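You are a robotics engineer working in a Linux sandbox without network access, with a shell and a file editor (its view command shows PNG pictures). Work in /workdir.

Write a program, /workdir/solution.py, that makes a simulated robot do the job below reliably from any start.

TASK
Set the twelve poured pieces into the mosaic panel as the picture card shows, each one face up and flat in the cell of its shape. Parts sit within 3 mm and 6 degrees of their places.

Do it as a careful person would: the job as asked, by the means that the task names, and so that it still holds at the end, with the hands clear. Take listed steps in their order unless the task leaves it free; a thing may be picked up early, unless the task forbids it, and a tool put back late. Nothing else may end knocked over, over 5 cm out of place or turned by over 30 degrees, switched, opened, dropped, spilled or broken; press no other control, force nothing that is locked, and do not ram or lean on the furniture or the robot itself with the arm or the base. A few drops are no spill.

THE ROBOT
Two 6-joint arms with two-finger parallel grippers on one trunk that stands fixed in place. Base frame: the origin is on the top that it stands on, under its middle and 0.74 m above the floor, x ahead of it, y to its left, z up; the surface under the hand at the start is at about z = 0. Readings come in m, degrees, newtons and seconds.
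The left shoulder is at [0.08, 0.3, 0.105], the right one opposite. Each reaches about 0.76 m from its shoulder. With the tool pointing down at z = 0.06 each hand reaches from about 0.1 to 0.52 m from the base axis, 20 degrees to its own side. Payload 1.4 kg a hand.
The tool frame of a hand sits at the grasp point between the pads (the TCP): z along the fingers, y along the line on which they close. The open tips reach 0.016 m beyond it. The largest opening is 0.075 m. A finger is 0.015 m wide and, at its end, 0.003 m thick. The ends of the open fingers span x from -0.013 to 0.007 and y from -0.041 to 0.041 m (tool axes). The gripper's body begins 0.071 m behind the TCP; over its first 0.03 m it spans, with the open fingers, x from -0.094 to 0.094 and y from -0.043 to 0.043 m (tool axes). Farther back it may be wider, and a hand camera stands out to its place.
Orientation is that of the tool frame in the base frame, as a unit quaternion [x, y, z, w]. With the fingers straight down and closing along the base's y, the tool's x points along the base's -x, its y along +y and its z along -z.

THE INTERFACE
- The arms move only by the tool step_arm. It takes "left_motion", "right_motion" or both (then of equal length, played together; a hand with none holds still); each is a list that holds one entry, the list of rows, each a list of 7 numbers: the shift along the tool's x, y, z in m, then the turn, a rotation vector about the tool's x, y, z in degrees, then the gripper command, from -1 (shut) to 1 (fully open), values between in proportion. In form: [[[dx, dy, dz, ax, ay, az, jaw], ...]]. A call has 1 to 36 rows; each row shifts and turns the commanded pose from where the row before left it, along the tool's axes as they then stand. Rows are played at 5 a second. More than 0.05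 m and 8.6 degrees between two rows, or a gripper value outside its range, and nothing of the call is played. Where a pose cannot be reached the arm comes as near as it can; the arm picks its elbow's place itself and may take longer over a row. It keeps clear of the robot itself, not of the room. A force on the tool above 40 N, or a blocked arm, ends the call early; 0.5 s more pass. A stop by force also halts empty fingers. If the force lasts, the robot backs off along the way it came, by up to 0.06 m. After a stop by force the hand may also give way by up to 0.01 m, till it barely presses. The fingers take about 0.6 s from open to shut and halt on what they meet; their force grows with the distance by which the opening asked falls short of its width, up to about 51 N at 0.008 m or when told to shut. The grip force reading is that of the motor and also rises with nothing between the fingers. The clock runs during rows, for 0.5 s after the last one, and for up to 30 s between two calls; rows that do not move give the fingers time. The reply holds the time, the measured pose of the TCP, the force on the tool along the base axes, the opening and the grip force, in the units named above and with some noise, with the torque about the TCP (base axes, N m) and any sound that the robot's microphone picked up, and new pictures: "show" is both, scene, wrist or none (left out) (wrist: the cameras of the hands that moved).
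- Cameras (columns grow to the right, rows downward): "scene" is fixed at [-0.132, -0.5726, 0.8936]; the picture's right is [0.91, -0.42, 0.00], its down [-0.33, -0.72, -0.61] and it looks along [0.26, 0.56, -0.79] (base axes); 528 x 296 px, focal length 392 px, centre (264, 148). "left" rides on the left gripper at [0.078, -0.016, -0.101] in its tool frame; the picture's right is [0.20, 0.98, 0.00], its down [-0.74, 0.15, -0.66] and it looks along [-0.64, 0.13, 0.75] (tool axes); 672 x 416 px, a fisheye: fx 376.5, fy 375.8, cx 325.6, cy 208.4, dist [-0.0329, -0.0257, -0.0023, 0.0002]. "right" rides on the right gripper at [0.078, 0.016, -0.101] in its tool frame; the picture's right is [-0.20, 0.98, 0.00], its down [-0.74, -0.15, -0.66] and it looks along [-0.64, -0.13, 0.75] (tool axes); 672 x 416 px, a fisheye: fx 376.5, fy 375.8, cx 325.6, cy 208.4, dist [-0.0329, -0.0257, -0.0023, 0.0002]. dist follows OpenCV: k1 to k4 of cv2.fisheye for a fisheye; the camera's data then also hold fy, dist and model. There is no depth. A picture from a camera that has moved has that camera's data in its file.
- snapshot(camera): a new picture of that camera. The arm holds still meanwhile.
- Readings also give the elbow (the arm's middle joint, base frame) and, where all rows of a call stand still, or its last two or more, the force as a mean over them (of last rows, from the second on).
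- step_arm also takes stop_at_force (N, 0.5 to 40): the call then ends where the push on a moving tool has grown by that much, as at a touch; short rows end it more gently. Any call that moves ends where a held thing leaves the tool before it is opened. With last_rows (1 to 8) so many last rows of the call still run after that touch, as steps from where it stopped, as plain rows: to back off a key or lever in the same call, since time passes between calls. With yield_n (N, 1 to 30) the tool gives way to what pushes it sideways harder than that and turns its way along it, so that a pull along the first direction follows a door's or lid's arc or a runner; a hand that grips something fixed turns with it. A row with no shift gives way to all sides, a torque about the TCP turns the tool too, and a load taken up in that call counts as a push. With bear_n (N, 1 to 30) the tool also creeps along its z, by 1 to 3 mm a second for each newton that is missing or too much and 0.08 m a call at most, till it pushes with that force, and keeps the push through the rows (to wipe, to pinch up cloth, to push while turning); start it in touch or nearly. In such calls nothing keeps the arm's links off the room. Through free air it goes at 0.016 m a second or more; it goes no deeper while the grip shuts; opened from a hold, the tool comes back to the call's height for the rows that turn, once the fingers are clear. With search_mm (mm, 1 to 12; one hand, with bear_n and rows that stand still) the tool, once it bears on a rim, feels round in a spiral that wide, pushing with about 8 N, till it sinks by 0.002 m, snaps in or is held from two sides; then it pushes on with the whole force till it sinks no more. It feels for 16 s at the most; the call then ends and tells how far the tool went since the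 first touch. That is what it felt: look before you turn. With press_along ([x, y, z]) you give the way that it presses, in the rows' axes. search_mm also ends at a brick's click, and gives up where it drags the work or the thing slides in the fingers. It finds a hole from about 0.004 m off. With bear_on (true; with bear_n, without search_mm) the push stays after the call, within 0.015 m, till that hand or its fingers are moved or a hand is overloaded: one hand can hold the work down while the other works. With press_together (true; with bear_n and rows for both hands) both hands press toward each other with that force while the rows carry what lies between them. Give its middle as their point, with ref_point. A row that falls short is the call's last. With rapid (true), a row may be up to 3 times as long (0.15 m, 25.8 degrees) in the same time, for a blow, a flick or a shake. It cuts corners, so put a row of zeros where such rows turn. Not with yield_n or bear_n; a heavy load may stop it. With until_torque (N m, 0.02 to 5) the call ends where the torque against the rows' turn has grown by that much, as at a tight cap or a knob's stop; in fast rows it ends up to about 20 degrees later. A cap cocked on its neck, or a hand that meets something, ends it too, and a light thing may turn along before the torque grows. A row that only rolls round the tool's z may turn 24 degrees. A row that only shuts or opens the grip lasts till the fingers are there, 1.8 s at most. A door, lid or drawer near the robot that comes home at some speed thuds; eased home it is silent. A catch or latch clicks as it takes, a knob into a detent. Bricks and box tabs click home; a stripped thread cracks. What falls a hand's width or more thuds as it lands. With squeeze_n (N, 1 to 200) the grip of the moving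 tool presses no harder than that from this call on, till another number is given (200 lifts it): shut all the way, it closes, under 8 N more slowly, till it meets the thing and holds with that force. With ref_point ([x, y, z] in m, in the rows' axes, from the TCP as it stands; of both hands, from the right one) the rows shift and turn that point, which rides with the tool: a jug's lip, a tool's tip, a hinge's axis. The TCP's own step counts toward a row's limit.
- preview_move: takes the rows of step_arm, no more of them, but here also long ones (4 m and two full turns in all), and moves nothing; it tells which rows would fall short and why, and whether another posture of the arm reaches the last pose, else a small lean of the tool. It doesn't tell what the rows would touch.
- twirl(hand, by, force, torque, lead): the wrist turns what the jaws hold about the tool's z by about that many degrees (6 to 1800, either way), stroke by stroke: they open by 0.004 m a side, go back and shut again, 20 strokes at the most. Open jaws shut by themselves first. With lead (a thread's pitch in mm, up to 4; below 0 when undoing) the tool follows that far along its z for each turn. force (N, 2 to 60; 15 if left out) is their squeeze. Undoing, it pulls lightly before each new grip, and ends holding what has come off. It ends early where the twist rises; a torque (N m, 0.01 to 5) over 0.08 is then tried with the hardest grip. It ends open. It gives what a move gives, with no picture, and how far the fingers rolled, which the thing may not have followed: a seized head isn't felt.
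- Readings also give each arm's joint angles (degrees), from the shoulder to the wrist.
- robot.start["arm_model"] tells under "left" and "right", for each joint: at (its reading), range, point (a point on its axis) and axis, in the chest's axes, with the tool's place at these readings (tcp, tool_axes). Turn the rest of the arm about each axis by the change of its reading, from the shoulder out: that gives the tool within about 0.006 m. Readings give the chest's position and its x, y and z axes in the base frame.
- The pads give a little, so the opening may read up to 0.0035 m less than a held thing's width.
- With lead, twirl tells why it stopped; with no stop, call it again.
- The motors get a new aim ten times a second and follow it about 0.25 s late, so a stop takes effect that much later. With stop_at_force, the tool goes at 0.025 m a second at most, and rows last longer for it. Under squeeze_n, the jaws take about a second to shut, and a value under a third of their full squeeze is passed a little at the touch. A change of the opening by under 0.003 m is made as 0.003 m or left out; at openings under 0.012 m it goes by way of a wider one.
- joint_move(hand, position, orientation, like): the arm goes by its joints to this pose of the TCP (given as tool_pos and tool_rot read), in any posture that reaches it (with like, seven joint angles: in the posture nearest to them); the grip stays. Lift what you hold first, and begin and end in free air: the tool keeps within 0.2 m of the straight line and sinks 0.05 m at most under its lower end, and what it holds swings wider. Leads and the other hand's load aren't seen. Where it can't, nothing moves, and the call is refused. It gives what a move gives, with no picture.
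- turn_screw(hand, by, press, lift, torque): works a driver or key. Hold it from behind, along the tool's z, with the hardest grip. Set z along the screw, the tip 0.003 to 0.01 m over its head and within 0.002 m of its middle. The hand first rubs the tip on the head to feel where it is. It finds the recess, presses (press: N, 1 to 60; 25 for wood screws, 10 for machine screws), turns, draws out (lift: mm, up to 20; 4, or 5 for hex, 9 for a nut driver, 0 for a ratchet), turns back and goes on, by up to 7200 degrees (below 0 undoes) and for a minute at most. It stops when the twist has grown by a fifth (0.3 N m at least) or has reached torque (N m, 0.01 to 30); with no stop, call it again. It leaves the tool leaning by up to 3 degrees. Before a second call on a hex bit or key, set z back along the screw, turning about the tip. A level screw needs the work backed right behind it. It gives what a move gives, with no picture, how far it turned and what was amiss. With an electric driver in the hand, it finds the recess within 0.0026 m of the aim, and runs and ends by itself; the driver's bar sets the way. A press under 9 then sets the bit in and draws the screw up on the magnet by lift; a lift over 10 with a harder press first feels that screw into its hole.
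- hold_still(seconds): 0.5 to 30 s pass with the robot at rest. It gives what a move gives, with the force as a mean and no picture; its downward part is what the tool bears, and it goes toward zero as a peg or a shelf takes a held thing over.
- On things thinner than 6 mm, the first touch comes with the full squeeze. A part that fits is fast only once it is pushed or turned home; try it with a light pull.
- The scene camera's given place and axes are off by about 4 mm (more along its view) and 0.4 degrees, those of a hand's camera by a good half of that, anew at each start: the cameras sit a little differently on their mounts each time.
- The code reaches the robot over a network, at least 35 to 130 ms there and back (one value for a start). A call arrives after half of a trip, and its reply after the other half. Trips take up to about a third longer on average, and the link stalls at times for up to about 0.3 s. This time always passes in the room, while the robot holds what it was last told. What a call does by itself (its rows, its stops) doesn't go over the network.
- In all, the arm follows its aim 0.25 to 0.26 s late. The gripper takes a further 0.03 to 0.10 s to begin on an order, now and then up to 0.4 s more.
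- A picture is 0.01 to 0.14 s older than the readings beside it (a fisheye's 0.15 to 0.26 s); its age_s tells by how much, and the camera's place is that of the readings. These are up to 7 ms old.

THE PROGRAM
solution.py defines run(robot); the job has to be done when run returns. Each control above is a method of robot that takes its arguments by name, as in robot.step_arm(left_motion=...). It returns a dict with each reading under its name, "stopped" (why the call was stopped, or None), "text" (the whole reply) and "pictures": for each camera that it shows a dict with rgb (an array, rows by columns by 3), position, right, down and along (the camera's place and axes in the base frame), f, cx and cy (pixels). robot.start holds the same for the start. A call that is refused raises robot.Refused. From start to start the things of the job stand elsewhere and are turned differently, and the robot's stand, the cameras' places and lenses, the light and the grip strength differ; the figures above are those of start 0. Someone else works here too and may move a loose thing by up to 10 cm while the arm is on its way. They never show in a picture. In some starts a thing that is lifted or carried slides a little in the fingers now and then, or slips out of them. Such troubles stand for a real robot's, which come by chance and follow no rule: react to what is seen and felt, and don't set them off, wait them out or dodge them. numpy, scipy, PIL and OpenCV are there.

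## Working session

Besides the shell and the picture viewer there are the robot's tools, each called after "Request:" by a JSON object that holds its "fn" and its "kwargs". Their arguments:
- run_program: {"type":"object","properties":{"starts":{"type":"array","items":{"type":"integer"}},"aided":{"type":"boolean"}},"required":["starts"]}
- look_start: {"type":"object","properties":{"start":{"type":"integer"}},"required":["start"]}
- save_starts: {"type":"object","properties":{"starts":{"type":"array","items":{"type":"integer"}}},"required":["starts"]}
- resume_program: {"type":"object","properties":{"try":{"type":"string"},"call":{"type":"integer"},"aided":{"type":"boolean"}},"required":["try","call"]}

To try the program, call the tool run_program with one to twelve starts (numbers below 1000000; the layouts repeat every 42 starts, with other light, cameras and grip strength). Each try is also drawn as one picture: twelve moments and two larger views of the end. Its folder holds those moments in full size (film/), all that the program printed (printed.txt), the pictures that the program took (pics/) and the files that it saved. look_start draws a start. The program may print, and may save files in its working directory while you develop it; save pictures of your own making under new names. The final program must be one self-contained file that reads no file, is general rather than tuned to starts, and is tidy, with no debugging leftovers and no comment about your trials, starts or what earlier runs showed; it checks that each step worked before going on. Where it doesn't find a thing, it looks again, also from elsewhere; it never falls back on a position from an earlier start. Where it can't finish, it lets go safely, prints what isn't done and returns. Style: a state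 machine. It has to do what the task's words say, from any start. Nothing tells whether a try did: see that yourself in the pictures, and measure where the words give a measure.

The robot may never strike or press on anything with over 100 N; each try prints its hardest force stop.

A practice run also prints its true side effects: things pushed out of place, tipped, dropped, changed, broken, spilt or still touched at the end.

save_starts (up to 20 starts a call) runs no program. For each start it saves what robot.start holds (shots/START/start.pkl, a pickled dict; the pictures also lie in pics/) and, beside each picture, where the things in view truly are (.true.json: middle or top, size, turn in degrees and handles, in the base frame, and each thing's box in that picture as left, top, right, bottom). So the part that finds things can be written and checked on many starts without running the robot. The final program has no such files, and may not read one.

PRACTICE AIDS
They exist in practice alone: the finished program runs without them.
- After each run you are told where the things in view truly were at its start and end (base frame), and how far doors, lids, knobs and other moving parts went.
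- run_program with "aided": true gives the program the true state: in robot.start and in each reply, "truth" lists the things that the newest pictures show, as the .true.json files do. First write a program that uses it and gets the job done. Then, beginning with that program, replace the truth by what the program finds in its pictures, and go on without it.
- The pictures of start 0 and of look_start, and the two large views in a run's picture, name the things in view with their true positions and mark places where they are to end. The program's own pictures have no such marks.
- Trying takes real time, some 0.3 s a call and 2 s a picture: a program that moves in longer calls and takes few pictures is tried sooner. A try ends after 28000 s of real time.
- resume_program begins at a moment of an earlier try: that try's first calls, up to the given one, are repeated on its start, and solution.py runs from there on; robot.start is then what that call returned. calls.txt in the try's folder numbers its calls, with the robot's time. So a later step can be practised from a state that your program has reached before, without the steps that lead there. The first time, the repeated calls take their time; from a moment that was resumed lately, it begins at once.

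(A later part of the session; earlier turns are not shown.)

```bash
cd /workdir; cat src/c_vision.py src/d_arm.py src/e_belief.py
```

```text
# ---------------------------------------------------------------- pictures

OPPONENTS = np.array([[0.71, -0.71, 0], [0.41, 0.41, -0.82], [0.35, 0.35, 0.35]], np.float32)
VIVID, DARK, GOLD, LIT = range(4)
SLOP = np.array([1.2, 1.2, 1.2, 1.8])


def sample(image, uv):
    """An image's values at any array of pixel positions."""
    flat = uv.reshape(-1, 2).astype(np.float32)
    grid = np.pad(flat, ((0, 512 - len(flat) % 512), (0, 0))).reshape(-1, 512, 2)
    values = cv2.remap(image, grid, None, cv2.INTER_LINEAR, borderMode=cv2.BORDER_REPLICATE)
    return values.reshape(-1, *image.shape[2:])[:len(flat)].reshape(uv.shape[:-1] + image.shape[2:])


def ramp(value, low, high):
    return np.clip((value - low) / (high - low), 0, 1)


def doubt_of(sideways, height, tilt, yaw):
    """The covariance of a pose from standard deviations in mm and degrees."""
    return np.diag(np.square([sideways * MM, sideways * MM, height * MM, tilt * DEG, tilt * DEG, yaw * DEG]))


class View:
    """An arm's newest picture and the cues drawn from its colours; points are in the tool's frame."""

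    def __init__(self, arm):
        picture = arm.picture
        self.arm, self.side, self.joints, self.opening = arm, arm.side, arm.joints, arm.opening
        self.hand = hand_solids(arm.opening)
        self.focal = np.array([picture["f"], picture["fy"]])
        self.centre = np.array([picture["cx"], picture["cy"]])
        self.lens = [*picture["dist"][::-1], 1]
        rgb = cv2.GaussianBlur(np.asarray(picture["rgb"], np.float32), (0, 0), 0.6)
        self.size = np.array(rgb.shape[1::-1])
        self.colour = rgb @ OPPONENTS.T
        red, green, blue = cv2.split(np.log(rgb + 10))
        warm, yellow = red - green, (red + green) / 2 - blue
        vivid = ramp(np.hypot(warm - 0.12, yellow - yellow.clip(-0.1, 0.42)), 0.13, 0.42)
        gold = ramp(yellow - np.abs(warm - 0.2).clip(0.2) + 0.2, 0.25, 0.8)
        bright = np.maximum(np.maximum(red, green), blue)
        self.cues = cv2.merge([vivid, -1.5 * bright, gold, vivid + 0.8 * bright])
        bare = ((vivid < 0.1) & (yellow > 0.18) & (bright > np.percentile(bright, 40)))
        usual = np.median(bright[bare]) if bare.any() else np.median(bright)
        white = ramp(-np.hypot(warm, yellow), -0.22, -0.12) * ramp(bright - usual, -0.3, 0.05)
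        self.tones = (255 * cv2.merge([vivid, ramp(usual - bright, 0.3, 0.55), white])).astype(np.uint8)

    def eye(self, frame=np.eye(4)):
        return (inverse(frame) @ self.arm.camera)[:3, 3]

    def looks_down_on(self, frame):
        return self.eye(frame)[2] > 0.35 * length(self.eye(frame))

    def pixels(self, points):
        points = moved(inverse(self.arm.camera), points)
        radius = np.hypot(points[..., 0], points[..., 1]) + 1e-12
        angle = np.arctan2(radius, points[..., 2])
        bent = np.where(angle < 1.2, angle * np.polyval(self.lens, angle ** 2), 10)
        return points[..., :2] * (bent / radius)[..., None] * self.focal + self.centre

    def frames(self, uv, border=4):
        return ((uv > border) & (uv < self.size - 1 - border)).all(-1) & (
            length((uv - self.centre) / self.focal) < 0.92)

    def shows(self, points, bodies=()):
        """Which points are in the picture, hidden neither by the hand nor by (solid, pose) bodies."""
        shown = self.frames(self.pixels(points))
        for solid in self.hand:
            shown[shown] = ~solid.hides(self.eye(), points[shown], 1.5 * MM)
        for solid, frame in bodies:
            shown[shown] = ~solid.hides(self.eye(frame), moved(inverse(frame), points[shown]), 0.4 * MM)
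        return shown

    def hues(self, points):
        """The hue at points as a vector, as long as the colour is vivid."""
        uv = self.pixels(points)
        return unit(sample(self.colour, uv)[..., :2]) * sample(self.tones, uv)[..., :1] / 255

    def brightness(self, points):
        return sample(self.colour, self.pixels(points))[..., 2]

    def tones_at(self, points):
        """How vivid, how dark and how white points look, each from 0 to 1."""
        return np.moveaxis(sample(self.tones, self.pixels(points)), -1, 0) / np.float32(255)

    def grain(self):
        tint = self.colour[..., :2] / (self.colour[..., 2:] + 20)
        return cv2.GaussianBlur(tint, (0, 0), 0.8) - cv2.GaussianBlur(tint, (0, 0), 3)

    def contrast(self):
        smooth = cv2.GaussianBlur(self.colour, (0, 0), 1)
        change = np.hypot(*map(length, np.gradient(smooth, axis=(0, 1))))
        return ramp(change / (smooth[..., 2] + 30), 0.02, 0.1)

    def pattern(self, points):
        """The fine marbling at a list of points, whatever the light, as one unit vector."""
        return unit(sample(self.grain, self.pixels(points)).reshape(*points.shape[:-2], -1))

    def edges_near(self, uv, normals, cue, reach):
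        """Offsets and strengths of the three best edges along each normal, the cue falling."""
        side = int(np.clip(reach, 4, 8))
        steps = np.arange(-2 * reach - side, 2 * reach + side + 1) / 2
        across = np.c_[normals[:, 1], -normals[:, 0]][:, None]
        line = uv[:, None] + normals[:, None] * steps[:, None]
        lines = np.stack([line - 1.2 * across, line, line + 1.2 * across])
        colour = sample(self.colour, lines).mean(0)
        sums = sample(self.cues, lines).mean(0)[np.arange(len(uv)), :, cue].cumsum(1)
        at = np.arange(side, len(steps) - side)
        fall = (sums[:, at - 1] - sums[:, at - side] - sums[:, at + side] + sums[:, at + 1]) / (side - 1)
        before, here, after = (length(colour[:, at + k + 2] - colour[:, at + k - 2]) for k in (-1, 0, 1))
        strength = (here > before) * (here >= after) * ramp(here, 3, 15) * (1 + here / 200)
        strength *= (0.35 if reach <= 2 else 0.03) + ramp(fall, 0.03, 0.4)
        offsets = steps[at] + 0.25 * (after - before) / np.maximum(2 * here - before - after, 1e-6)
        best = np.argsort(-strength, axis=1)[:, :3]
        return np.take_along_axis(offsets, best, 1).clip(-reach, reach), np.take_along_axis(strength, best, 1)


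class Fit:
    """A body's pose, got by drawing its outline onto the picture's edges.

    outline(pose) gives the visible edge points with their directions, and the cue of each.
    The guess is trusted as far as its covariance, doubt, says. Edges are sought within the
    given reaches in pixels, one round each. support is the share of points that found one.
    """

    def __init__(self, view, outline, guess, doubt, reaches, start=None):
        self.pose, self.support, self.count = guess if start is None else start, 0.0, 0
        self.information = np.zeros((6, 6))
        prior = np.linalg.inv(doubt)
        for reach in reaches:
            edges, cue = outline(self.pose)
            points, along, self.count = edges[:, 0], edges[:, 1], len(edges)
            if self.count < 12:
                self.support = 0.0
                return
            uv, *beside = view.pixels(moved(self.pose, points + np.eye(4, 3, -1)[:, None] * 1e-5))
            slopes = (np.stack(beside, 1) - uv[:, None]) / 1e-5
            tangents = unit((slopes * along[..., None]).sum(1))
            normals = np.c_[-tangents[:, 1], tangents[:, 0]]
            rates = (slopes * normals[:, None]).sum(2)
            jacobian = np.c_[rates, np.cross(points, rates)]
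            offsets, strengths = view.edges_near(uv, normals, cue, reach)
            pull = prior @ step_between(guess, self.pose)
            step = np.zeros(6)
            for width in np.geomspace(reach / 2, max(0.5, reach / 6), 7):
                weights = strengths * np.exp(-0.5 * ((offsets - (jacobian @ step)[:, None]) / width) ** 2)
                weights /= weights.sum(1, keepdims=True) + 0.15
                noise = (2.5 * width) ** 2
                self.information = jacobian.T @ (jacobian * weights.sum(1)[:, None]) / noise
                step = np.linalg.solve(self.information + prior, jacobian.T @ (weights * offsets).sum(1) / noise - pull)
            self.pose = nudged(self.pose, step)
            agrees = (strengths * (np.abs(offsets - (jacobian @ step)[:, None]) < SLOP[cue, None])).max(1) > 0.3
            self.support = agrees.mean()
            self.agrees, self.points = agrees, points  #D

    def merit(self):
        """The support, marked down where little of the body was in sight."""
        return self.support * min(1, self.count / 40)


# ---------------------------------------------------------------- the arms

SIDES = {"left": 1, "right": -1}
DOWN = np.diag([-1.0, 1.0, -1.0])
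LOWEST = np.array([-148, -88, 2, -88, 2, -118]) * DEG
HIGHEST = np.array([173, 118, 175, 88, 178, 118]) * DEG
UPPER_ARM, FOREARM, WRIST = 0.264, np.array([0.245, 0, 0.06]), 0.074
WRIST_TO_TOOL = np.array([0.044, 0, 0.1663])
SHOULDER_OFFSET = 0.02
CRANK = np.arctan2(FOREARM[2], FOREARM[0])


def arm_base(side):
    return np.array([0.06, 0.3 * side, 0.105])


def skeleton(side, q):
    """Shoulder, elbow and both wrist joints, and the tool's pose, at six joint angles."""
    r = about_z(-side * q[0])
    shoulder = arm_base(side) + r[:, 0] * SHOULDER_OFFSET
    r = r @ about_y(q[1])
    elbow = shoulder + r[:, 2] * UPPER_ARM
    r = r @ about_y(q[2] - np.pi / 2)
    bend = elbow + r @ FOREARM
    r = r @ about_y(q[3] - np.pi / 2)
    wrist = bend - r[:, 2] * WRIST
    r = r @ about_x(side * (q[4] - np.pi / 2)) @ about_z(side * q[5]) @ DOWN
    return np.array([shoulder, elbow, bend, wrist]), pose(r, wrist + r @ WRIST_TO_TOOL)


def tool_at(side, q):
    return skeleton(side, q)[1]


def joints_for(side, tool):
    """The joint angles for a tool pose; beyond its reach the arm is taken as stretched."""
    wrist = tool[:3, 3] - tool[:3, :3] @ WRIST_TO_TOOL - arm_base(side)
    bearing = np.arctan2(wrist[1], wrist[0])
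    r = about_z(-bearing) @ tool[:3, :3] @ DOWN
    pitch, roll = np.arctan2(r[0, 2], r[2, 2]), -np.arcsin(min(1, max(-1, r[1, 2])))
    out = np.hypot(wrist[0], wrist[1]) - SHOULDER_OFFSET + WRIST * np.sin(pitch)
    up = wrist[2] + WRIST * np.cos(pitch)
    fore = length(FOREARM)
    elbow = np.arccos(min(1, max(-1, (out ** 2 + up ** 2 - UPPER_ARM ** 2 - fore ** 2) / (2 * UPPER_ARM * fore))))
    lift = np.arctan2(out, up) - np.arctan2(fore * np.sin(elbow), UPPER_ARM + fore * np.cos(elbow))
    return np.array([-side * bearing, lift, elbow + CRANK, pitch + np.pi - lift - elbow - CRANK,
                     np.pi / 2 + side * roll, side * np.arctan2(r[1, 0], r[1, 1])])


def slack(q):
    """How far the joints are from their ends, and the elbow from being nearly straight."""
    return min((q - LOWEST).min(), (HIGHEST - q).min(), (q[2] - CRANK - 15 * DEG) / 2)



class Interrupted(Exception):
    """A move ended early: on a force, at the edge of the reach, or because the load was lost."""


class Arm:
    """Drives one soft arm to readings of its joints: rows are queued, then played together."""

    FRICTION = np.array([0.15, 0.33, 0.22, 0.27, 0.3, 0.27]) * DEG

    def __init__(self, robot, hand):
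        self.robot, self.hand, self.side = robot, hand, SIDES[hand]
        self.sag = np.zeros(6)
        self.rows = []
        self.gap = OPEN
        self.read(robot.start)
        self.aim = self.tool
        axes = np.array([self.picture[name] for name in ("right", "down", "along")]).T
        self.camera = inverse(self.tool) @ pose(turn(turn_vector(axes)), self.picture["position"])

    def read(self, reply):
        self.tool = pose(Rotation.from_quat(reply[self.hand + "_tool_rot"]).as_matrix(), reply[self.hand + "_tool_pos"])
        self.joints = self.goal = joints_for(self.side, self.tool)
        self.opening = reply[self.hand + "_opening"]
        self.picture = reply.get("pictures", {}).get(self.hand)

    def jump(self, joints):
        """Goes through free air by the joints, after which the commanded pose is known exactly."""
        aim = tool_at(self.side, joints + self.sag)
        self.read(self.robot.joint_move(
            hand=self.hand, position=aim[:3, 3].tolist(), like=np.insert(joints / DEG, 2, 0).tolist(),
            orientation=Rotation.from_matrix(aim[:3, :3]).as_quat().tolist()))
        self.aim = aim

    def row(self, start, end):
        step = step_between(start, end)
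        return [*step[:3].tolist(), *(step[3:] / DEG).tolist(), 2 * min(float(self.gap), OPEN) / OPEN - 1]

    def can_follow(self, postures):
        """Whether the robot would take the arm through these postures, 36 at the most."""
        aims = [self.aim] + [tool_at(self.side, joints) for joints in postures]
        reply = self.robot.preview_move(**{self.hand + "_motion": [list(map(self.row, aims, aims[1:]))]})
        note("preview", reply["text"])  #D
        return "would fall short" not in reply["text"]

    def head_for(self, joints, stride=0.045, rows=1):
        """Queues a straight move, aimed beyond the goal by what friction will hold back."""
        if slack(joints) < -4 * DEG:
            raise Interrupted("the goal is beyond the joints' range")
        heading = np.clip((joints - self.goal) / (0.1 * DEG), -1, 1)
        step = step_between(self.aim, tool_at(self.side, joints + self.sag + self.FRICTION * heading))
        count = max(rows, int(length(step[:3]) / stride) + 1, int(length(step[3:]) / (8.4 * DEG)) + 1)
        aims = [nudged(self.aim, step * k / count) for k in range(count + 1)]
        self.rows += map(self.row, aims, aims[1:])
        self.aim, self.goal = aims[-1], joints

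    def wait(self, rows):
        self.rows += [self.row(self.aim, self.aim)] * rows

    def play(self, look=True, free=True):
        """Plays the queued rows and lets the arm settle. In free air it learns how it sags."""
        self.wait(2)
        rows, self.rows, goal = self.rows, [], self.goal
        while rows:
            part, rows = rows[:36], rows[36:]
            reply = self.robot.step_arm(**{self.hand + "_motion": [part]}, show="wrist" if look and not rows else "none")
            note("move", self.hand, self.joints, goal, joints_for(self.side, self.aim), self.sag.copy(), free)  #D
            self.read(reply)
            if reply["stopped"] or "out of reach" in reply["text"]:
                self.aim = self.tool
                raise Interrupted(reply["stopped"] or "out of reach")
        if np.abs(goal - self.joints).max() > 6 * DEG:
            self.aim = self.tool
            raise Interrupted("the arm is far from its goal")
        if free:
            self.sag += 0.6 * (goal - self.joints)


# ---------------------------------------------------------------- where things are

PIECES = set(range(len(SHAPES)))
PANEL, CARD = len(SHAPES), len(SHAPES) + 1


class Belief:
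    """A Kalman filter over the places of the things and the errors of the arms' readings.

    An arm has six joint offsets, a fixed error of its tool's pose, and a passing one that
    fades as it moves. A thing has x, y and yaw.
    """

    JOINT_DOUBT = np.array([1, 1, 1.5, 2, 1.5, 2.5]) * DEG
    FIXED_DOUBT = np.array([3 * MM, 3 * MM, 2 * MM, DEG, DEG, DEG])
    PASSING_DOUBT = np.array([2 * MM, 2 * MM, 1.2 * MM, 0.7 * DEG, 0.7 * DEG, 0.7 * DEG])
    FIT_DOUBT, CARD_FIT_DOUBT = doubt_of(0.1, 0.15, 0.1, 0.1), doubt_of(4, 5, 2, 1)

    def __init__(self):
        doubt = np.r_[np.tile(np.r_[self.JOINT_DOUBT, self.FIXED_DOUBT, self.PASSING_DOUBT], 2), np.ones(3 * CARD + 3)]
        self.mean, self.covariance = np.zeros(len(doubt)), np.diag(doubt ** 2)
        self.last = {side: np.zeros(6) for side in SIDES.values()}
        self.known = set()

    @staticmethod
    def arm_slots(side):
        return np.arange(18) + (0 if side > 0 else 18)

    @staticmethod
    def thing_slots(thing):
        return np.arange(3) + 36 + 3 * thing

    def place(self, thing):
        return lying(*self.mean[self.thing_slots(thing)])

    def enter(self, thing, place, doubt=0.03):
        """Takes a thing to lie at a place, whatever was known of it."""
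        slots = self.thing_slots(thing)
        self.mean[slots] = place[0, 3], place[1, 3], yaw_of(place)
        self.covariance[slots] = self.covariance[:, slots] = 0
        self.covariance[slots, slots] = np.array([doubt, doubt, 15 * doubt]) ** 2
        self.known.add(thing)

    def loosen(self, thing, by):
        slots = self.thing_slots(thing)
        self.covariance[slots, slots] += np.array([by, by, 10 * by]) ** 2

    def fading(self, side, joints):
        return np.exp(-length(joints - self.last[side]) / (100 * DEG))

    def arm_at(self, side, joints):
        slots, keep = self.arm_slots(side)[12:], self.fading(side, joints) * 0.97
        self.mean[slots] *= keep
        self.covariance[slots] *= keep
        self.covariance[:, slots] *= keep
        self.covariance[slots, slots] += (1 - keep ** 2) * self.PASSING_DOUBT ** 2
        self.last[side] = joints

    def tool(self, side, joints):
        """The true pose of a tool at a reading of its joints."""
        errors = self.mean[self.arm_slots(side)]
        return nudged(tool_at(side, joints + errors[:6]), errors[6:12] + errors[12:] * self.fading(side, joints))

    def joints(self, side, tool):
        """The reading at which a tool truly has a pose."""
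        errors = self.mean[self.arm_slots(side)]
        passing = errors[12:] * self.fading(side, joints_for(side, tool) - errors[:6])
        return joints_for(side, tool @ inverse(nudged(np.eye(4), errors[6:12] + passing))) - errors[:6]

    def expect(self, side, thing):
        """A thing's pose in the tool's frame, the state's slots it depends on, and its slopes."""
        def seen(x):
            return inverse(nudged(tool_at(side, self.last[side] + x[:6]), x[6:12] + x[12:18])) @ lying(*x[18:])
        slots = np.r_[self.arm_slots(side), self.thing_slots(thing)]
        state = self.mean[slots]
        here = seen(state)
        changes = np.array([inverse(here) @ seen(state + d) for d in np.eye(21) * 1e-5]) / 1e-5
        return here, slots, np.c_[changes[:, :3, 3], changes[:, 2, 1], changes[:, 0, 2], changes[:, 1, 0]].T

    def doubt(self, side, thing):
        """The covariance of a thing's expected pose, along its own axes."""
        _, slots, slopes = self.expect(side, thing)
        return slopes @ self.covariance[np.ix_(slots, slots)] @ slopes.T

    def update(self, side, thing, seen, information):
        """Takes in a thing's pose in the tool's frame; a big surprise means that it was moved."""
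        noise = np.linalg.inv(information + np.eye(6)) + (self.CARD_FIT_DOUBT if thing == CARD else self.FIT_DOUBT)
        for _ in range(2):
            here, slots, slopes = self.expect(side, thing)
            surprise = step_between(here, seen)
            shared = self.covariance[:, slots] @ slopes.T
            weight = np.linalg.inv(slopes @ shared[slots] + noise)
            note("update", side, thing, surprise, surprise @ weight @ surprise)  #D
            if surprise @ weight @ surprise < 50:
                self.mean += shared @ weight @ surprise
                self.covariance -= shared @ weight @ shared.T
                self.covariance = (self.covariance + self.covariance.T) / 2
                return True
            self.enter(thing, self.tool(side, self.last[side]) @ seen)
        return False
```

```bash
cd /workdir; cat src/e_spot.py; cat src/g_plan.py
```

```text
# ---------------------------------------------------------------- spotting things in a picture

GRID = 4 * MM
TABLE = lattice(np.arange(-0.06, 0.8, GRID), np.arange(-0.75, 0.9, GRID))
PATCH = lattice(*[np.arange(-12, 13) * GRID] * 2)
YAWS = np.arange(36) * 10 * DEG


def paint(hues):
    """A hue and its threefold angle, so that a product tells near hues from the same."""
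    angle, strength = np.arctan2(hues[..., 1:], hues[..., :1]), length(hues)[..., None]
    return np.concatenate([hues, strength * np.cos(3 * angle), strength * np.sin(3 * angle)], -1)


def piece_template(shape, yaw):
    points = PATCH @ about_z(yaw)[:2, :2]
    beyond = shape.outline.outside(points)
    inside = ramp(-beyond, -GRID / 2, GRID / 2)
    template = np.dstack([inside - 0.7 * (1 - inside) * (beyond < 9 * MM),
                          0.5 * inside[..., None] * paint(shape.hues(points))])
    return template.ravel() / (template[..., 0].clip(0).sum() - template[..., 0].clip(max=0).sum() + inside.sum())


PIECE_TEMPLATES = np.array([piece_template(shape, yaw) for shape in SHAPES for yaw in YAWS], np.float32)


def peaks(image, width, least):
    """Rows and columns of the local maxima, highest first."""
    found = np.argwhere((image == cv2.dilate(image, np.ones((width, width), np.uint8))) & (image > least))
    kept = []
    for at in found[np.argsort(-image[tuple(found.T)])]:
        if all(length(at - other) > width / 2 for other in kept):
            kept.append(at)
    return kept


def piece_guesses(view, to_tool, bodies, height=0.0):
    """For each vivid patch at a height, the likeliest pieces with their places."""
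    top, foot = (moved(to_tool, at_height(TABLE, height + z)) for z in (THICKNESS, 2 * MM))
    shown = view.shows(top, bodies)
    vivid = np.minimum(view.tones_at(top)[0], view.tones_at(foot)[0]) * shown
    layers = np.dstack([2 * vivid - shown, paint(unit(view.hues(top)) * vivid[..., None])]).astype(np.float32)
    layers = np.pad(layers, ((15, 15), (15, 15), (0, 0)))
    steps = np.array(list(itertools.product(range(-3, 4), repeat=2)))
    for row, column in peaks(cv2.GaussianBlur(vivid, (0, 0), 3), 11, 0.45):
        patches = np.array([layers[r:r + 25, c:c + 25].ravel() for r, c in steps + (row + 3, column + 3)])
        scores = (patches @ PIECE_TEMPLATES.T).reshape(len(steps), len(SHAPES), len(YAWS))
        best = scores.max(0)
        best *= (best >= np.roll(best, 1, 1)) & (best >= np.roll(best, -1, 1))
        order = [np.unravel_index(k, best.shape) for k in np.argsort(-best, axis=None)[:4]]
        yield [(int(piece), lying(*(TABLE[row, column] + GRID * steps[scores[:, piece, k].argmax()]), YAWS[k], height))
               for piece, k in order if best[piece, k] > 0.4]


def likeness(view, piece, frame, bodies=()):
    """How well the colours on a piece's face at a pose agree with its part of the picture."""
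    points = at_height(PATCH[SHAPES[piece].outline.outside(PATCH) < -2 * MM], THICKNESS)
    shown = view.shows(moved(frame, points), bodies)
    seen = paint(view.hues(moved(frame, points[shown])))
    return (seen * paint(SHAPES[piece].hues(points[shown]))).sum() / (length(seen).sum() * 2 ** 0.5 + 0.15 * len(points))


def panel_guesses(view, to_tool):
    """(score, place) of the two patches most like the panel, empty or filled."""
    table = TABLE[::2, ::2]
    points = moved(to_tool, at_height(table, FLOOR))
    vivid, dark, _ = view.tones_at(points)
    covered = ((2 * np.maximum(vivid, dark) - 1) * view.shows(points)).astype(np.float32)
    scores = []
    for yaw in YAWS[:18]:
        beyond = BOARD.outside(lattice(*[np.arange(-21, 22) * 2 * GRID] * 2) @ about_z(yaw)[:2, :2])
        template = np.where(beyond < 0, 1, -1.5 * (beyond < 0.024)).astype(np.float32)
        scores.append(cv2.filter2D(covered, -1, template / np.abs(template).sum(), borderType=cv2.BORDER_CONSTANT))
    best, turned = np.max(scores, 0), np.argmax(scores, 0)
    return [(best[row, column], lying(*table[row, column], YAWS[turned[row, column]]))
            for row, column in peaks(best, 15, 0.2)[:2]]


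def card_guess(looks):
    """The card's frame from (view, base to tool) pairs: where the colours of its picture fit best."""
    points = lattice(np.linspace(-0.105, 0.105, 15), np.linspace(-0.08, 0.08, 9)).reshape(-1, 2)
    points = np.concatenate([points[RIB_FIELD.outside(points) < -3 * MM], RIB_FIELD.inset(3 * MM).rim(0.03),
                             RIB_FIELD.inset(-6 * MM).rim(0.03)])
    inside = RIB_FIELD.outside(points) < 0
    wanted, face = hue_at(points), moved(CARD_PICTURE, at_height(points * CARD_SCALE, 0))

    def score(places):
        spots = np.array([moved(lying(*place), face) for place in places])
        total = np.zeros(len(places))
        for view, to_tool in looks:
            seen = moved(to_tool, spots)
            vivid, dark, _ = view.tones_at(seen)
            agree = np.where(inside, (view.hues(seen) * wanted).sum(-1) - 0.5 * vivid - 0.2, 0.5 * (dark - vivid))
            total += (agree * view.shows(seen)).sum(1)
        return total

    places = np.array(list(itertools.product(np.arange(0.35, 0.8, 0.04), np.arange(-0.5, 0.6, 0.05),
                                             np.arange(-120, -59, 30) * DEG)))
    for step in (0.02, 0.01, 0.01, 0.005, 0.005, 0.0025):
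        best = places[score(places).argmax()]
        places = best + np.array(list(itertools.product((-1, 0, 1), repeat=3))) * (step, step, 8 * step)
    return lying(*places[score(places).argmax()])


def find_bottles(looks, card):
    """Where bottles stand: a light label between two bands of one vivid colour."""
    table = TABLE[::2, ::2]
    total, count = np.zeros(table.shape[:2], np.float32), np.zeros(table.shape[:2], np.float32)
    for view, to_tool in looks:
        out = unit(view.eye(to_tool)[:2] - table)
        front, across = table + out * BOTTLE_RADIUS, out[..., ::-1] * (0.014, -0.014)
        low, label, high = (np.array([moved(to_tool, at_height(front + side * across, z)) for side in (-1, 0, 1) for z in heights])
                            for heights in ((0.019, 0.041), (0.063, 0.089), (0.107, 0.117)))
        bands = (view.hues(low).mean(0) * view.hues(high).mean(0)).sum(-1).clip(0)
        lighter = ramp(view.brightness(label).mean(0) / (view.brightness(low).mean(0) + 1), 1, 1.3)
        shown = view.shows(low[2], [(CARD_SOLID, to_tool @ card)]) & view.shows(high[2])
        total += shown * bands * lighter * (1 - view.tones_at(label)[0].mean(0))
        count += shown
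    score = total / (count + 0.3)
    note("bottles", [(table[tuple(at)], score[tuple(at)], count[tuple(at)]) for at in peaks(score, 9, 0.1)])  #D
    return [table[row, column] for row, column in peaks(score, 9, 0.28)]


def find_clutter(looks):
    """The squares of the table that no view shows free of white, dark or vivid things."""
    free = np.zeros(TABLE.shape[:2], bool)
    for view, to_tool in looks:
        low, high = (moved(to_tool, at_height(TABLE, z)) for z in (0.012, 0.035))
        vivid, dark, _ = view.tones_at(low)
        free |= view.shows(low) & view.shows(high) & (np.maximum(np.maximum(vivid, dark), view.tones_at(high)[2]) < 0.6)
    return ~free


def fallen_guesses(view, to_tool, piece, around, heights):
    """Poses round a point, dropped on a relief, at which a piece's face suits the colours and edges seen.

    Random poses are scored, and the best are varied by less and less.
    """
    shape, dice = SHAPES[piece], np.random.default_rng(0)
    face = PATCH[::2, ::2][shape.outline.outside(PATCH[::2, ::2]) < -3 * MM]
    rim = shape.outline.inset(BEVEL).rim(5 * MM)
    top = at_height(np.concatenate([face, rim]), THICKNESS)
    underside = at_height(np.concatenate([face, shape.outline.inset(2 * MM).rim(3 * MM)]), 0)
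    wanted = paint(shape.hues(face))
    relief = heights(at_height(lattice(*[np.arange(-100, 101) * 1.5 * MM] * 2) + around, 0))

    def placed(samples):
        turns = (Rotation.from_rotvec(at_height(samples[:, 3:], 0)) * Rotation.from_euler("z", samples[:, 2:3])).as_matrix()
        under = underside @ turns.transpose(0, 2, 1) + at_height(samples[:, None, :2], 0)
        cells = (under[..., :2] / (1.5 * MM) + 100.5).astype(int).clip(0, 200)
        return turns, np.c_[samples[:, :2] + around, (relief[cells[..., 0], cells[..., 1]] - under[..., 2]).max(1)]

    def score(samples, blur):
        turns, positions = placed(samples)
        points = moved(to_tool, top @ turns.transpose(0, 2, 1) + positions[:, None])
        contrast = sample(cv2.GaussianBlur(view.contrast, (0, 0), blur), view.pixels(points))
        colours = (paint(view.hues(points[:, :len(face)])) * wanted).sum(-1).mean(1) / 2
        return colours + contrast[:, len(face):].mean(1) - contrast[:, :len(face)].mean(1)

    samples = dice.uniform(-1, 1, (12000, 5)) * (0.09, 0.09, np.pi, 12 * DEG, 12 * DEG)
    for blur, count in ((6, 400), (4, 200), (3, 100), (2, 60), (1.5, 0)):
        best = samples[np.argsort(-score(samples, blur))]
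        samples = np.repeat(best[:count], 20, 0)
        samples = samples + dice.normal(size=samples.shape) * blur * (MM, MM, 2.5 * DEG, 1.5 * DEG, 1.5 * DEG)
    kept = []
    for option in best[:300]:
        if all(length((option - other) * (1, 1, 0.03, 0.03, 0.03)) > 6 * MM for other in kept):
            kept.append(option)
    return list(map(pose, *placed(np.array(kept[:8]))))


# ---------------------------------------------------------------- planning

TRAVEL, PRESS = 50 * MM, 4 * MM
SLIGHT, SHALLOW, DEEP = 4.5 * MM, 6.5 * MM, 11 * MM
FINGER_FACE = np.array([(x, 0, z) for z in np.arange(0, 16.1, 1)
                        for x in np.linspace(-7.2 - 0.3 * (16 - z), 5.3, 9)]) * MM
FINGERTIPS = np.array([(x, y, 16) for x in (-7.2, 5.3) for y in (-3.2, 3.2)]) * MM
# Balls that the robot keeps off its own body: x, y (on the left hand), z and radius (mm, tool axes).
GUARD_BALLS = np.array([(81, -18, -149, 31), *((-28, y, -83, 56) for y in (-20, 20)),
                        *((-5, y, -27, 26) for y in (-41, 41))]) * MM
PLINTH = np.array([0.032, 0.09, 0.077])


@functools.cache
def hand_balls(gap_mm):
    """Balls that cover the hand at an opening: x, y, z and radius; the last three are the camera."""
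    return np.array([*((x, y, -86, 17) for x in (-80, -45, -10) for y in (-29, 29)),
                     *((x, y * (gap_mm / 2 + 9), -55, 15) for x in (-55, -30, -5) for y in (-1, 1)),
                     *((-15, y * (gap_mm / 2 + 1), -22, 12) for y in (-1, 1)),
                     *((-44, 0, z, 34) for z in (-120, -160, -200)),
                     (30, 0, -110, 28), (78, 0, -101, 30), (80, 0, -140, 28)]) * MM


def body_room(side, shoulder, elbow, tool):
    """How far a hand is from its own upper arm, from the other one and from both their plinths."""
    centres = moved(tool, GUARD_BALLS[:, :3] * (1, side, 1))
    along = np.clip((centres - shoulder) @ (elbow - shoulder) / UPPER_ARM ** 2, 0, 1)
    gaps = [length(centres - shoulder - along[:, None] * (elbow - shoulder)) - 0.04,
            length(centres[:, :2] - arm_base(-side)[:2]) - 0.045,
            length((np.abs(np.abs(centres) - arm_base(1) * (1, 1, 0)) - PLINTH).clip(0))]
    return (np.min(gaps, axis=0) - GUARD_BALLS[:, 3]).min()


def pinches(outline):
    """Ways to pinch an outline: (cost, whether a pad lies flush on a side, frame, width).

    The frame lies midway between the pads and has the tool's axes.
    """
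    rim = outline.rim(0.25 * MM)
    flush = [(normal, True) for normal in outline.normals]
    askew = [(about_z(angle)[:2, 0], False) for angle in np.arange(0, 180, 12) * DEG]
    ways = []
    for closing, on_side in flush + askew:
        sideways = np.array([-closing[1], closing[0]])
        along, across = rim @ closing, rim @ sideways
        side = across[along > along.max() - 0.02 * MM]
        options = []
        for offset in np.arange(-12, 13) * MM:
            core, pad = (along[np.abs(across - offset) < half] for half in (2 * MM, 7 * MM))
            slants = np.array([pad.max() - core.max(), core.min() - pad.min()]) / (5 * MM)
            if slants.max() < 0.3 and np.ptp(core) < OPEN - 9 * MM and (
                    not on_side or side.min() + 5 * MM < offset < side.max() - 5 * MM):
                cost = 4 * slants.sum() + (offset / (11 * MM)) ** 2 + (0 if on_side else 1)
                options.append((cost, offset, (core.max() + core.min()) / 2, np.ptp(core)))
        if options:
            cost, offset, middle, width = min(options)
            yaw = np.arctan2(-closing[0], closing[1])
            ways += [(cost, on_side, lying(*(offset * sideways + middle * closing), yaw + flip) @ pose(DOWN), width)
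                     for flip in (0, np.pi)]
    return ways


class Grasp:
    """The tool's pose in a piece's frame, leaning about the closing line, its tips at a depth."""

    def __init__(self, pinch, lean, depth):
        cost, _, frame, self.width = pinch
        face = FINGER_FACE @ about_y(lean).T
        face = face[face[:, 2] > face[:, 2].max() - depth]
        self.tool = frame @ pose(about_y(lean), (-face[:, 0].mean(), 0, depth - THICKNESS - face[:, 2].max()))
        self.cost = cost + (lean / (14 * DEG)) ** 2 + 3 * (depth < SHALLOW)
        self.gap = min(OPEN, self.width + 16 * MM)


class Touch:
    """The tool's pose in a piece's frame, its shut fingers on the face and leaning toward a bearing."""

    gap = 0

    def __init__(self, bearing, lean, spin):
        rotation = about_z(bearing) @ about_y(-lean) @ about_z(spin) @ DOWN
        tips = FINGERTIPS @ rotation.T
        lowest = tips[tips[:, 2] < tips[:, 2].min() + 0.3 * MM].mean(0)
        self.tool = pose(rotation, about_z(bearing) @ (-12 * MM * (lean > 30 * DEG), 0, THICKNESS) - lowest)
        self.cost = (lean / (35 * DEG)) ** 2


PINCHES = [pinches(shape.outline) for shape in SHAPES]
FINE_GRASPS = [[Grasp(pinch, lean * DEG, SHALLOW) for pinch in ways if pinch[1] for lean in (0, -10, 10, -20)]
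               for ways in PINCHES]
FIRM_GRASPS = [[Grasp(pinch, lean * DEG, DEEP) for pinch in ways for lean in (0, -15, 15, -25, 25, -33, 33, -40)]
               for ways in PINCHES]
LIGHT_GRASPS = [[Grasp(pinch, lean * DEG, depth) for pinch in ways for lean in (0, -15, 15) for depth in (SLIGHT, SHALLOW, DEEP)]
                for ways in PINCHES]
TOUCHES = [Touch(bearing, lean * DEG, spin * DEG) for bearing in np.arange(24) * 15 * DEG
           for lean, spin in ((0, 0), (20, 0), (33, 0), *itertools.product((40, 52), (-90, -60, 60, 90)))]


def raised(p, by):
    return shift(z=by) @ p


Plan = collections.namedtuple("Plan", "cost piece side grasp spot")


def cheapest(plans):
    return sorted((plan for plan in plans if plan.cost < np.inf), key=lambda plan: plan.cost)


class Planner:
    """Rates postures and finds ways between them that keep clear of what stands about.

    A plan takes a piece, by a grasp or a touch, to a spot or, where that is None, into its cell.
    """

    def __init__(self, world):
        self.world = world
        self.barred = collections.defaultdict(set)

    def bar(self, plan):
        self.barred[plan.piece].add((plan.side, plan.grasp))

    def table_room(self, points, but=None):
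        """How far points are, in plan view, from the panel and the pieces."""
        gaps = [BOARD.outside(moved(inverse(self.world.place(PANEL)), points))]
        for piece in self.world.loose() - {but}:
            place = self.world.place(piece)
            if length(points[..., :2] - place[:2, 3]).min() < 0.12:
                gaps.append(SHAPES[piece].outline.outside(moved(inverse(place), points)))
        return np.min(gaps, axis=0)

    def free_room(self, points, piece):
        """How far points of the table are from everything but a piece."""
        return np.minimum(self.table_room(points, piece), self.world.clutter_room(points))

    def clearance(self, side, joints, gap):
        """The least room round the hand and the forearm."""
        (shoulder, elbow, bend, wrist), tool = skeleton(side, joints)
        balls = hand_balls(round(gap / MM))
        centres = np.concatenate([moved(self.world.belief.tool(side, joints), balls[:, :3]), [elbow, (elbow + bend) / 2, bend, wrist]])
        radii = np.r_[balls[:, 3], [0.04] * 4]
        floor = np.full(len(centres), 0.004)
        low = centres[:, 2] - radii < 0.035
        if low.any():
            floor[low] += 0.016 * (self.table_room(centres[low]) < radii[low])
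            floor[low] += 0.01 * (self.world.clutter_room(centres[low]) < radii[low])
        posts = [((0, 0), 0.045, 0.1)] + [(middle, BOTTLE_RADIUS + 10 * MM, BOTTLE_HEIGHT) for middle in self.world.bottles]
        gaps = [np.maximum(length(centres[:, :2] - middle) - radius, centres[:, 2] - top) for middle, radius, top in posts]
        if CARD in self.world.belief.known:
            gaps.append(CARD_SOLID.outside(moved(inverse(self.world.place(CARD)), centres)) - 4 * MM)
        return min((np.min([centres[:, 2] - floor, *gaps], axis=0) - radii).min(),
                   body_room(side, shoulder, elbow, tool) - 5 * MM)

    def rate(self, side, tool, gap):
        """What it costs to work at a pose and to rise from it; infinite where that can't be."""
        joints = [self.world.belief.joints(side, raised(tool, by)) for by in (0, max(0.02, TRAVEL + 0.02 - tool[2, 3]))]
        spare = min(map(slack, joints))
        room = min(self.clearance(side, posture, gap) for posture in joints) if spare > 3 * DEG else -1
        if room < 0:
            return np.inf
        return 3 * ramp(-spare, -16 * DEG, -3 * DEG) ** 2 + 4 * ramp(-room, -0.02, 0) ** 2

    def pick_cost(self, side, piece, grasp, place):
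        """The cost of having the fingers round or on a piece at a place."""
        tool = place @ grasp.tool
        cost = np.inf if (side, grasp) in self.barred[piece] else self.rate(side, tool, grasp.gap)
        if cost == np.inf or isinstance(grasp, Touch):
            return cost
        tips = moved(tool, np.array([(x, way * y, TIP) for x in (-0.009, 0, 0.006) for way in (-1, 1)
                                     for y in (grasp.width / 2 + 2 * MM, grasp.gap / 2 + 3 * MM)]))
        if place[2, 3] > 3 * MM:
            room = (tips[:, 2] - self.world.heights(tips, piece)).min()
            return cost + 6 * ramp(-room, -4 * MM, 0) ** 2 if room > 0 else np.inf
        return (cost + 8 * ramp(-self.table_room(tips, piece).min(), -0.01, 0.002) ** 2
                + 2.5 * ramp(-self.world.clutter_room(tips).min(), -0.02, 0))

    def picks(self, piece, grasps, place):
        """The best few ways for either hand to get hold of a piece at a place."""
        picks = cheapest(Plan(0.5 * grasp.cost + self.pick_cost(side, piece, grasp, place), piece, side, grasp, None)
                         for side, grasp in itertools.product(SIDES.values(), grasps))
        return cheapest(plan for side in SIDES.values() for plan in [pick for pick in picks if pick.side == side][:4])

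    def leading_to(self, spot, picks, extra=0.0):
        """Those of some picks with which the piece can be left at a spot, as plans."""
        return cheapest(pick._replace(cost=pick.cost + self.pick_cost(pick.side, pick.piece, pick.grasp, spot) + extra, spot=spot)
                        for pick in picks)

    def set_costs(self, piece):
        """Plans with the cost of setting a piece; it is least with the camera facing the panel's middle."""
        plans = []
        for side, grasp in itertools.product(SIDES.values(), FINE_GRASPS[piece]):
            tool = SHAPES[piece].seat @ grasp.tool
            facing_out = ramp(-tool[:2, 0] @ tool[:2, 3], -0.03, 0.08)
            cost = grasp.cost + self.rate(side, self.world.place(PANEL) @ tool, grasp.gap) + 1.5 * facing_out
            plans.append(Plan(cost, piece, side, grasp, None))
        return cheapest(plans)

    def transfers(self, piece):
        """Plans that take a piece right into its cell."""
        return cheapest(plan._replace(cost=plan.cost + self.pick_cost(plan.side, piece, plan.grasp, self.world.place(piece)))
                        for plan in self.set_costs(piece))

    def free_spots(self, piece):
        """Free places on the table within easy reach, each with a cost for the want of room."""
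        points = at_height(lattice(np.arange(0.14, 0.47, 0.02), np.arange(-0.4, 0.41, 0.02)).reshape(-1, 2), 0)
        room = self.free_room(points, piece)
        spots = []
        for k in np.argsort(-room):
            if room[k] > 0.043 and all(length(points[k, :2] - other) > 0.055 for _, other in spots):
                spots.append((3 * ramp(-room[k], -0.07, -0.043), points[k, :2]))
        return spots

    def lay_downs(self, piece, picks, start):
        """Plans that lay a piece, held in one of some ways, where it can be taken better."""
        onward, plans = self.set_costs(piece)[:8], []
        for (crowding, point), yaw in itertools.product(self.free_spots(piece) if picks else [], YAWS[::4]):
            spot = lying(*point, yaw)
            way = length(point - start[:2, 3]) + length(point - self.world.place(PANEL)[:2, 3])
            for first in self.leading_to(spot, picks, crowding + 2 * way + 2)[:1]:
                then = min([20 + 30 * way] + [plan.cost + self.pick_cost(plan.side, piece, plan.grasp, spot) for plan in onward])
                plans.append(first._replace(cost=first.cost + then))
        return cheapest(plans)

    def relocations(self, piece):
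        place, grasps = self.world.place(piece), LIGHT_GRASPS if piece in self.world.askew else FIRM_GRASPS
        return self.lay_downs(piece, self.picks(piece, grasps[piece], place), place)

    def drags(self, piece):
        """Plans that slide a piece under the fingertips to where it can be taken."""
        place, plans = self.world.place(piece), []
        touches = self.picks(piece, TOUCHES, place)
        for yaw in YAWS[::3] if touches else []:
            spot = shift(*about_z(yaw)[:2, 0] * (0.025 if piece in self.world.askew else 0.08)) @ place
            room = self.free_room(spread(place[:3, 3], spot[:3, 3], 0.01)[3:], piece).min() if piece in self.world.loose() else 1
            for first in self.leading_to(spot, touches, 10 + 15 * ramp(-room, -0.04, -0.015))[:1]:
                then = min([20] + [pick.cost for pick in self.picks(piece, FIRM_GRASPS[piece][::3], spot)])
                plans.append(first._replace(cost=first.cost + then))
        return cheapest(plans)

    def rubs(self, piece):
        """Plans that slide a piece home which rests on the ribs round its cell."""
        off = step_between(SHAPES[piece].seat, self.world.askew[piece])
        if length(off[:2]) > 0.012 or abs(off[5]) > 20 * DEG:
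            return []
        return self.leading_to(self.world.place(PANEL) @ SHAPES[piece].seat, self.picks(piece, TOUCHES, self.world.place(piece)))

    def route(self, side, start, end, gap):
        """Postures along a level way from one to another, drawn in or raised if need be."""
        def tucked(joints, radius, rise):
            tool = tool_at(side, joints)
            out = tool[:2, 3] - arm_base(side)[:2]
            return joints_for(side, shift(*(unit(out) * (radius - length(out))), rise) @ tool)

        def leg(a, b):
            count = int(np.abs(b - a).max() / (7.5 * DEG)) + 1
            low, high = tool_at(side, a)[2, 3], tool_at(side, b)[2, 3]
            for part in np.arange(1, count + 1) / count:
                between = a + (b - a) * part
                tool = tool_at(side, between)
                level = joints_for(side, raised(tool, max(0, low + (high - low) * part - tool[2, 3])))
                yield level if slack(level) > 2.5 * DEG else between

        def spare_room(joints):
            """The room beyond what is wanted, which is less only near a tight end of the way."""
            if slack(joints) < min(2 * DEG, slack(start), slack(end)) - 0.1 * DEG:
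                return -1
            here = tool_at(side, joints)[:3, 3]
            return self.clearance(side, joints, gap) - min(0.035, *(room + 0.2 * length(here - at) for room, at in ends))

        ends = [(self.clearance(side, joints, gap), tool_at(side, joints)[:3, 3]) for joints in (start, end)]
        ways = []
        for radius, rise in ((None, 0), (0.38, 0), (0.3, 0), (0.24, 0.04), (0.24, 0.12)):
            stops = [start, *([tucked(start, radius, rise), tucked(end, radius, rise)] if radius else []), end]
            way = [joints for a, b in zip(stops, stops[1:]) for joints in leg(a, b)]
            ways.append((min(map(spare_room, way)), way))
            if ways[-1][0] > -4 * MM:
                break
        return max(ways, key=lambda option: option[0])[1]
```

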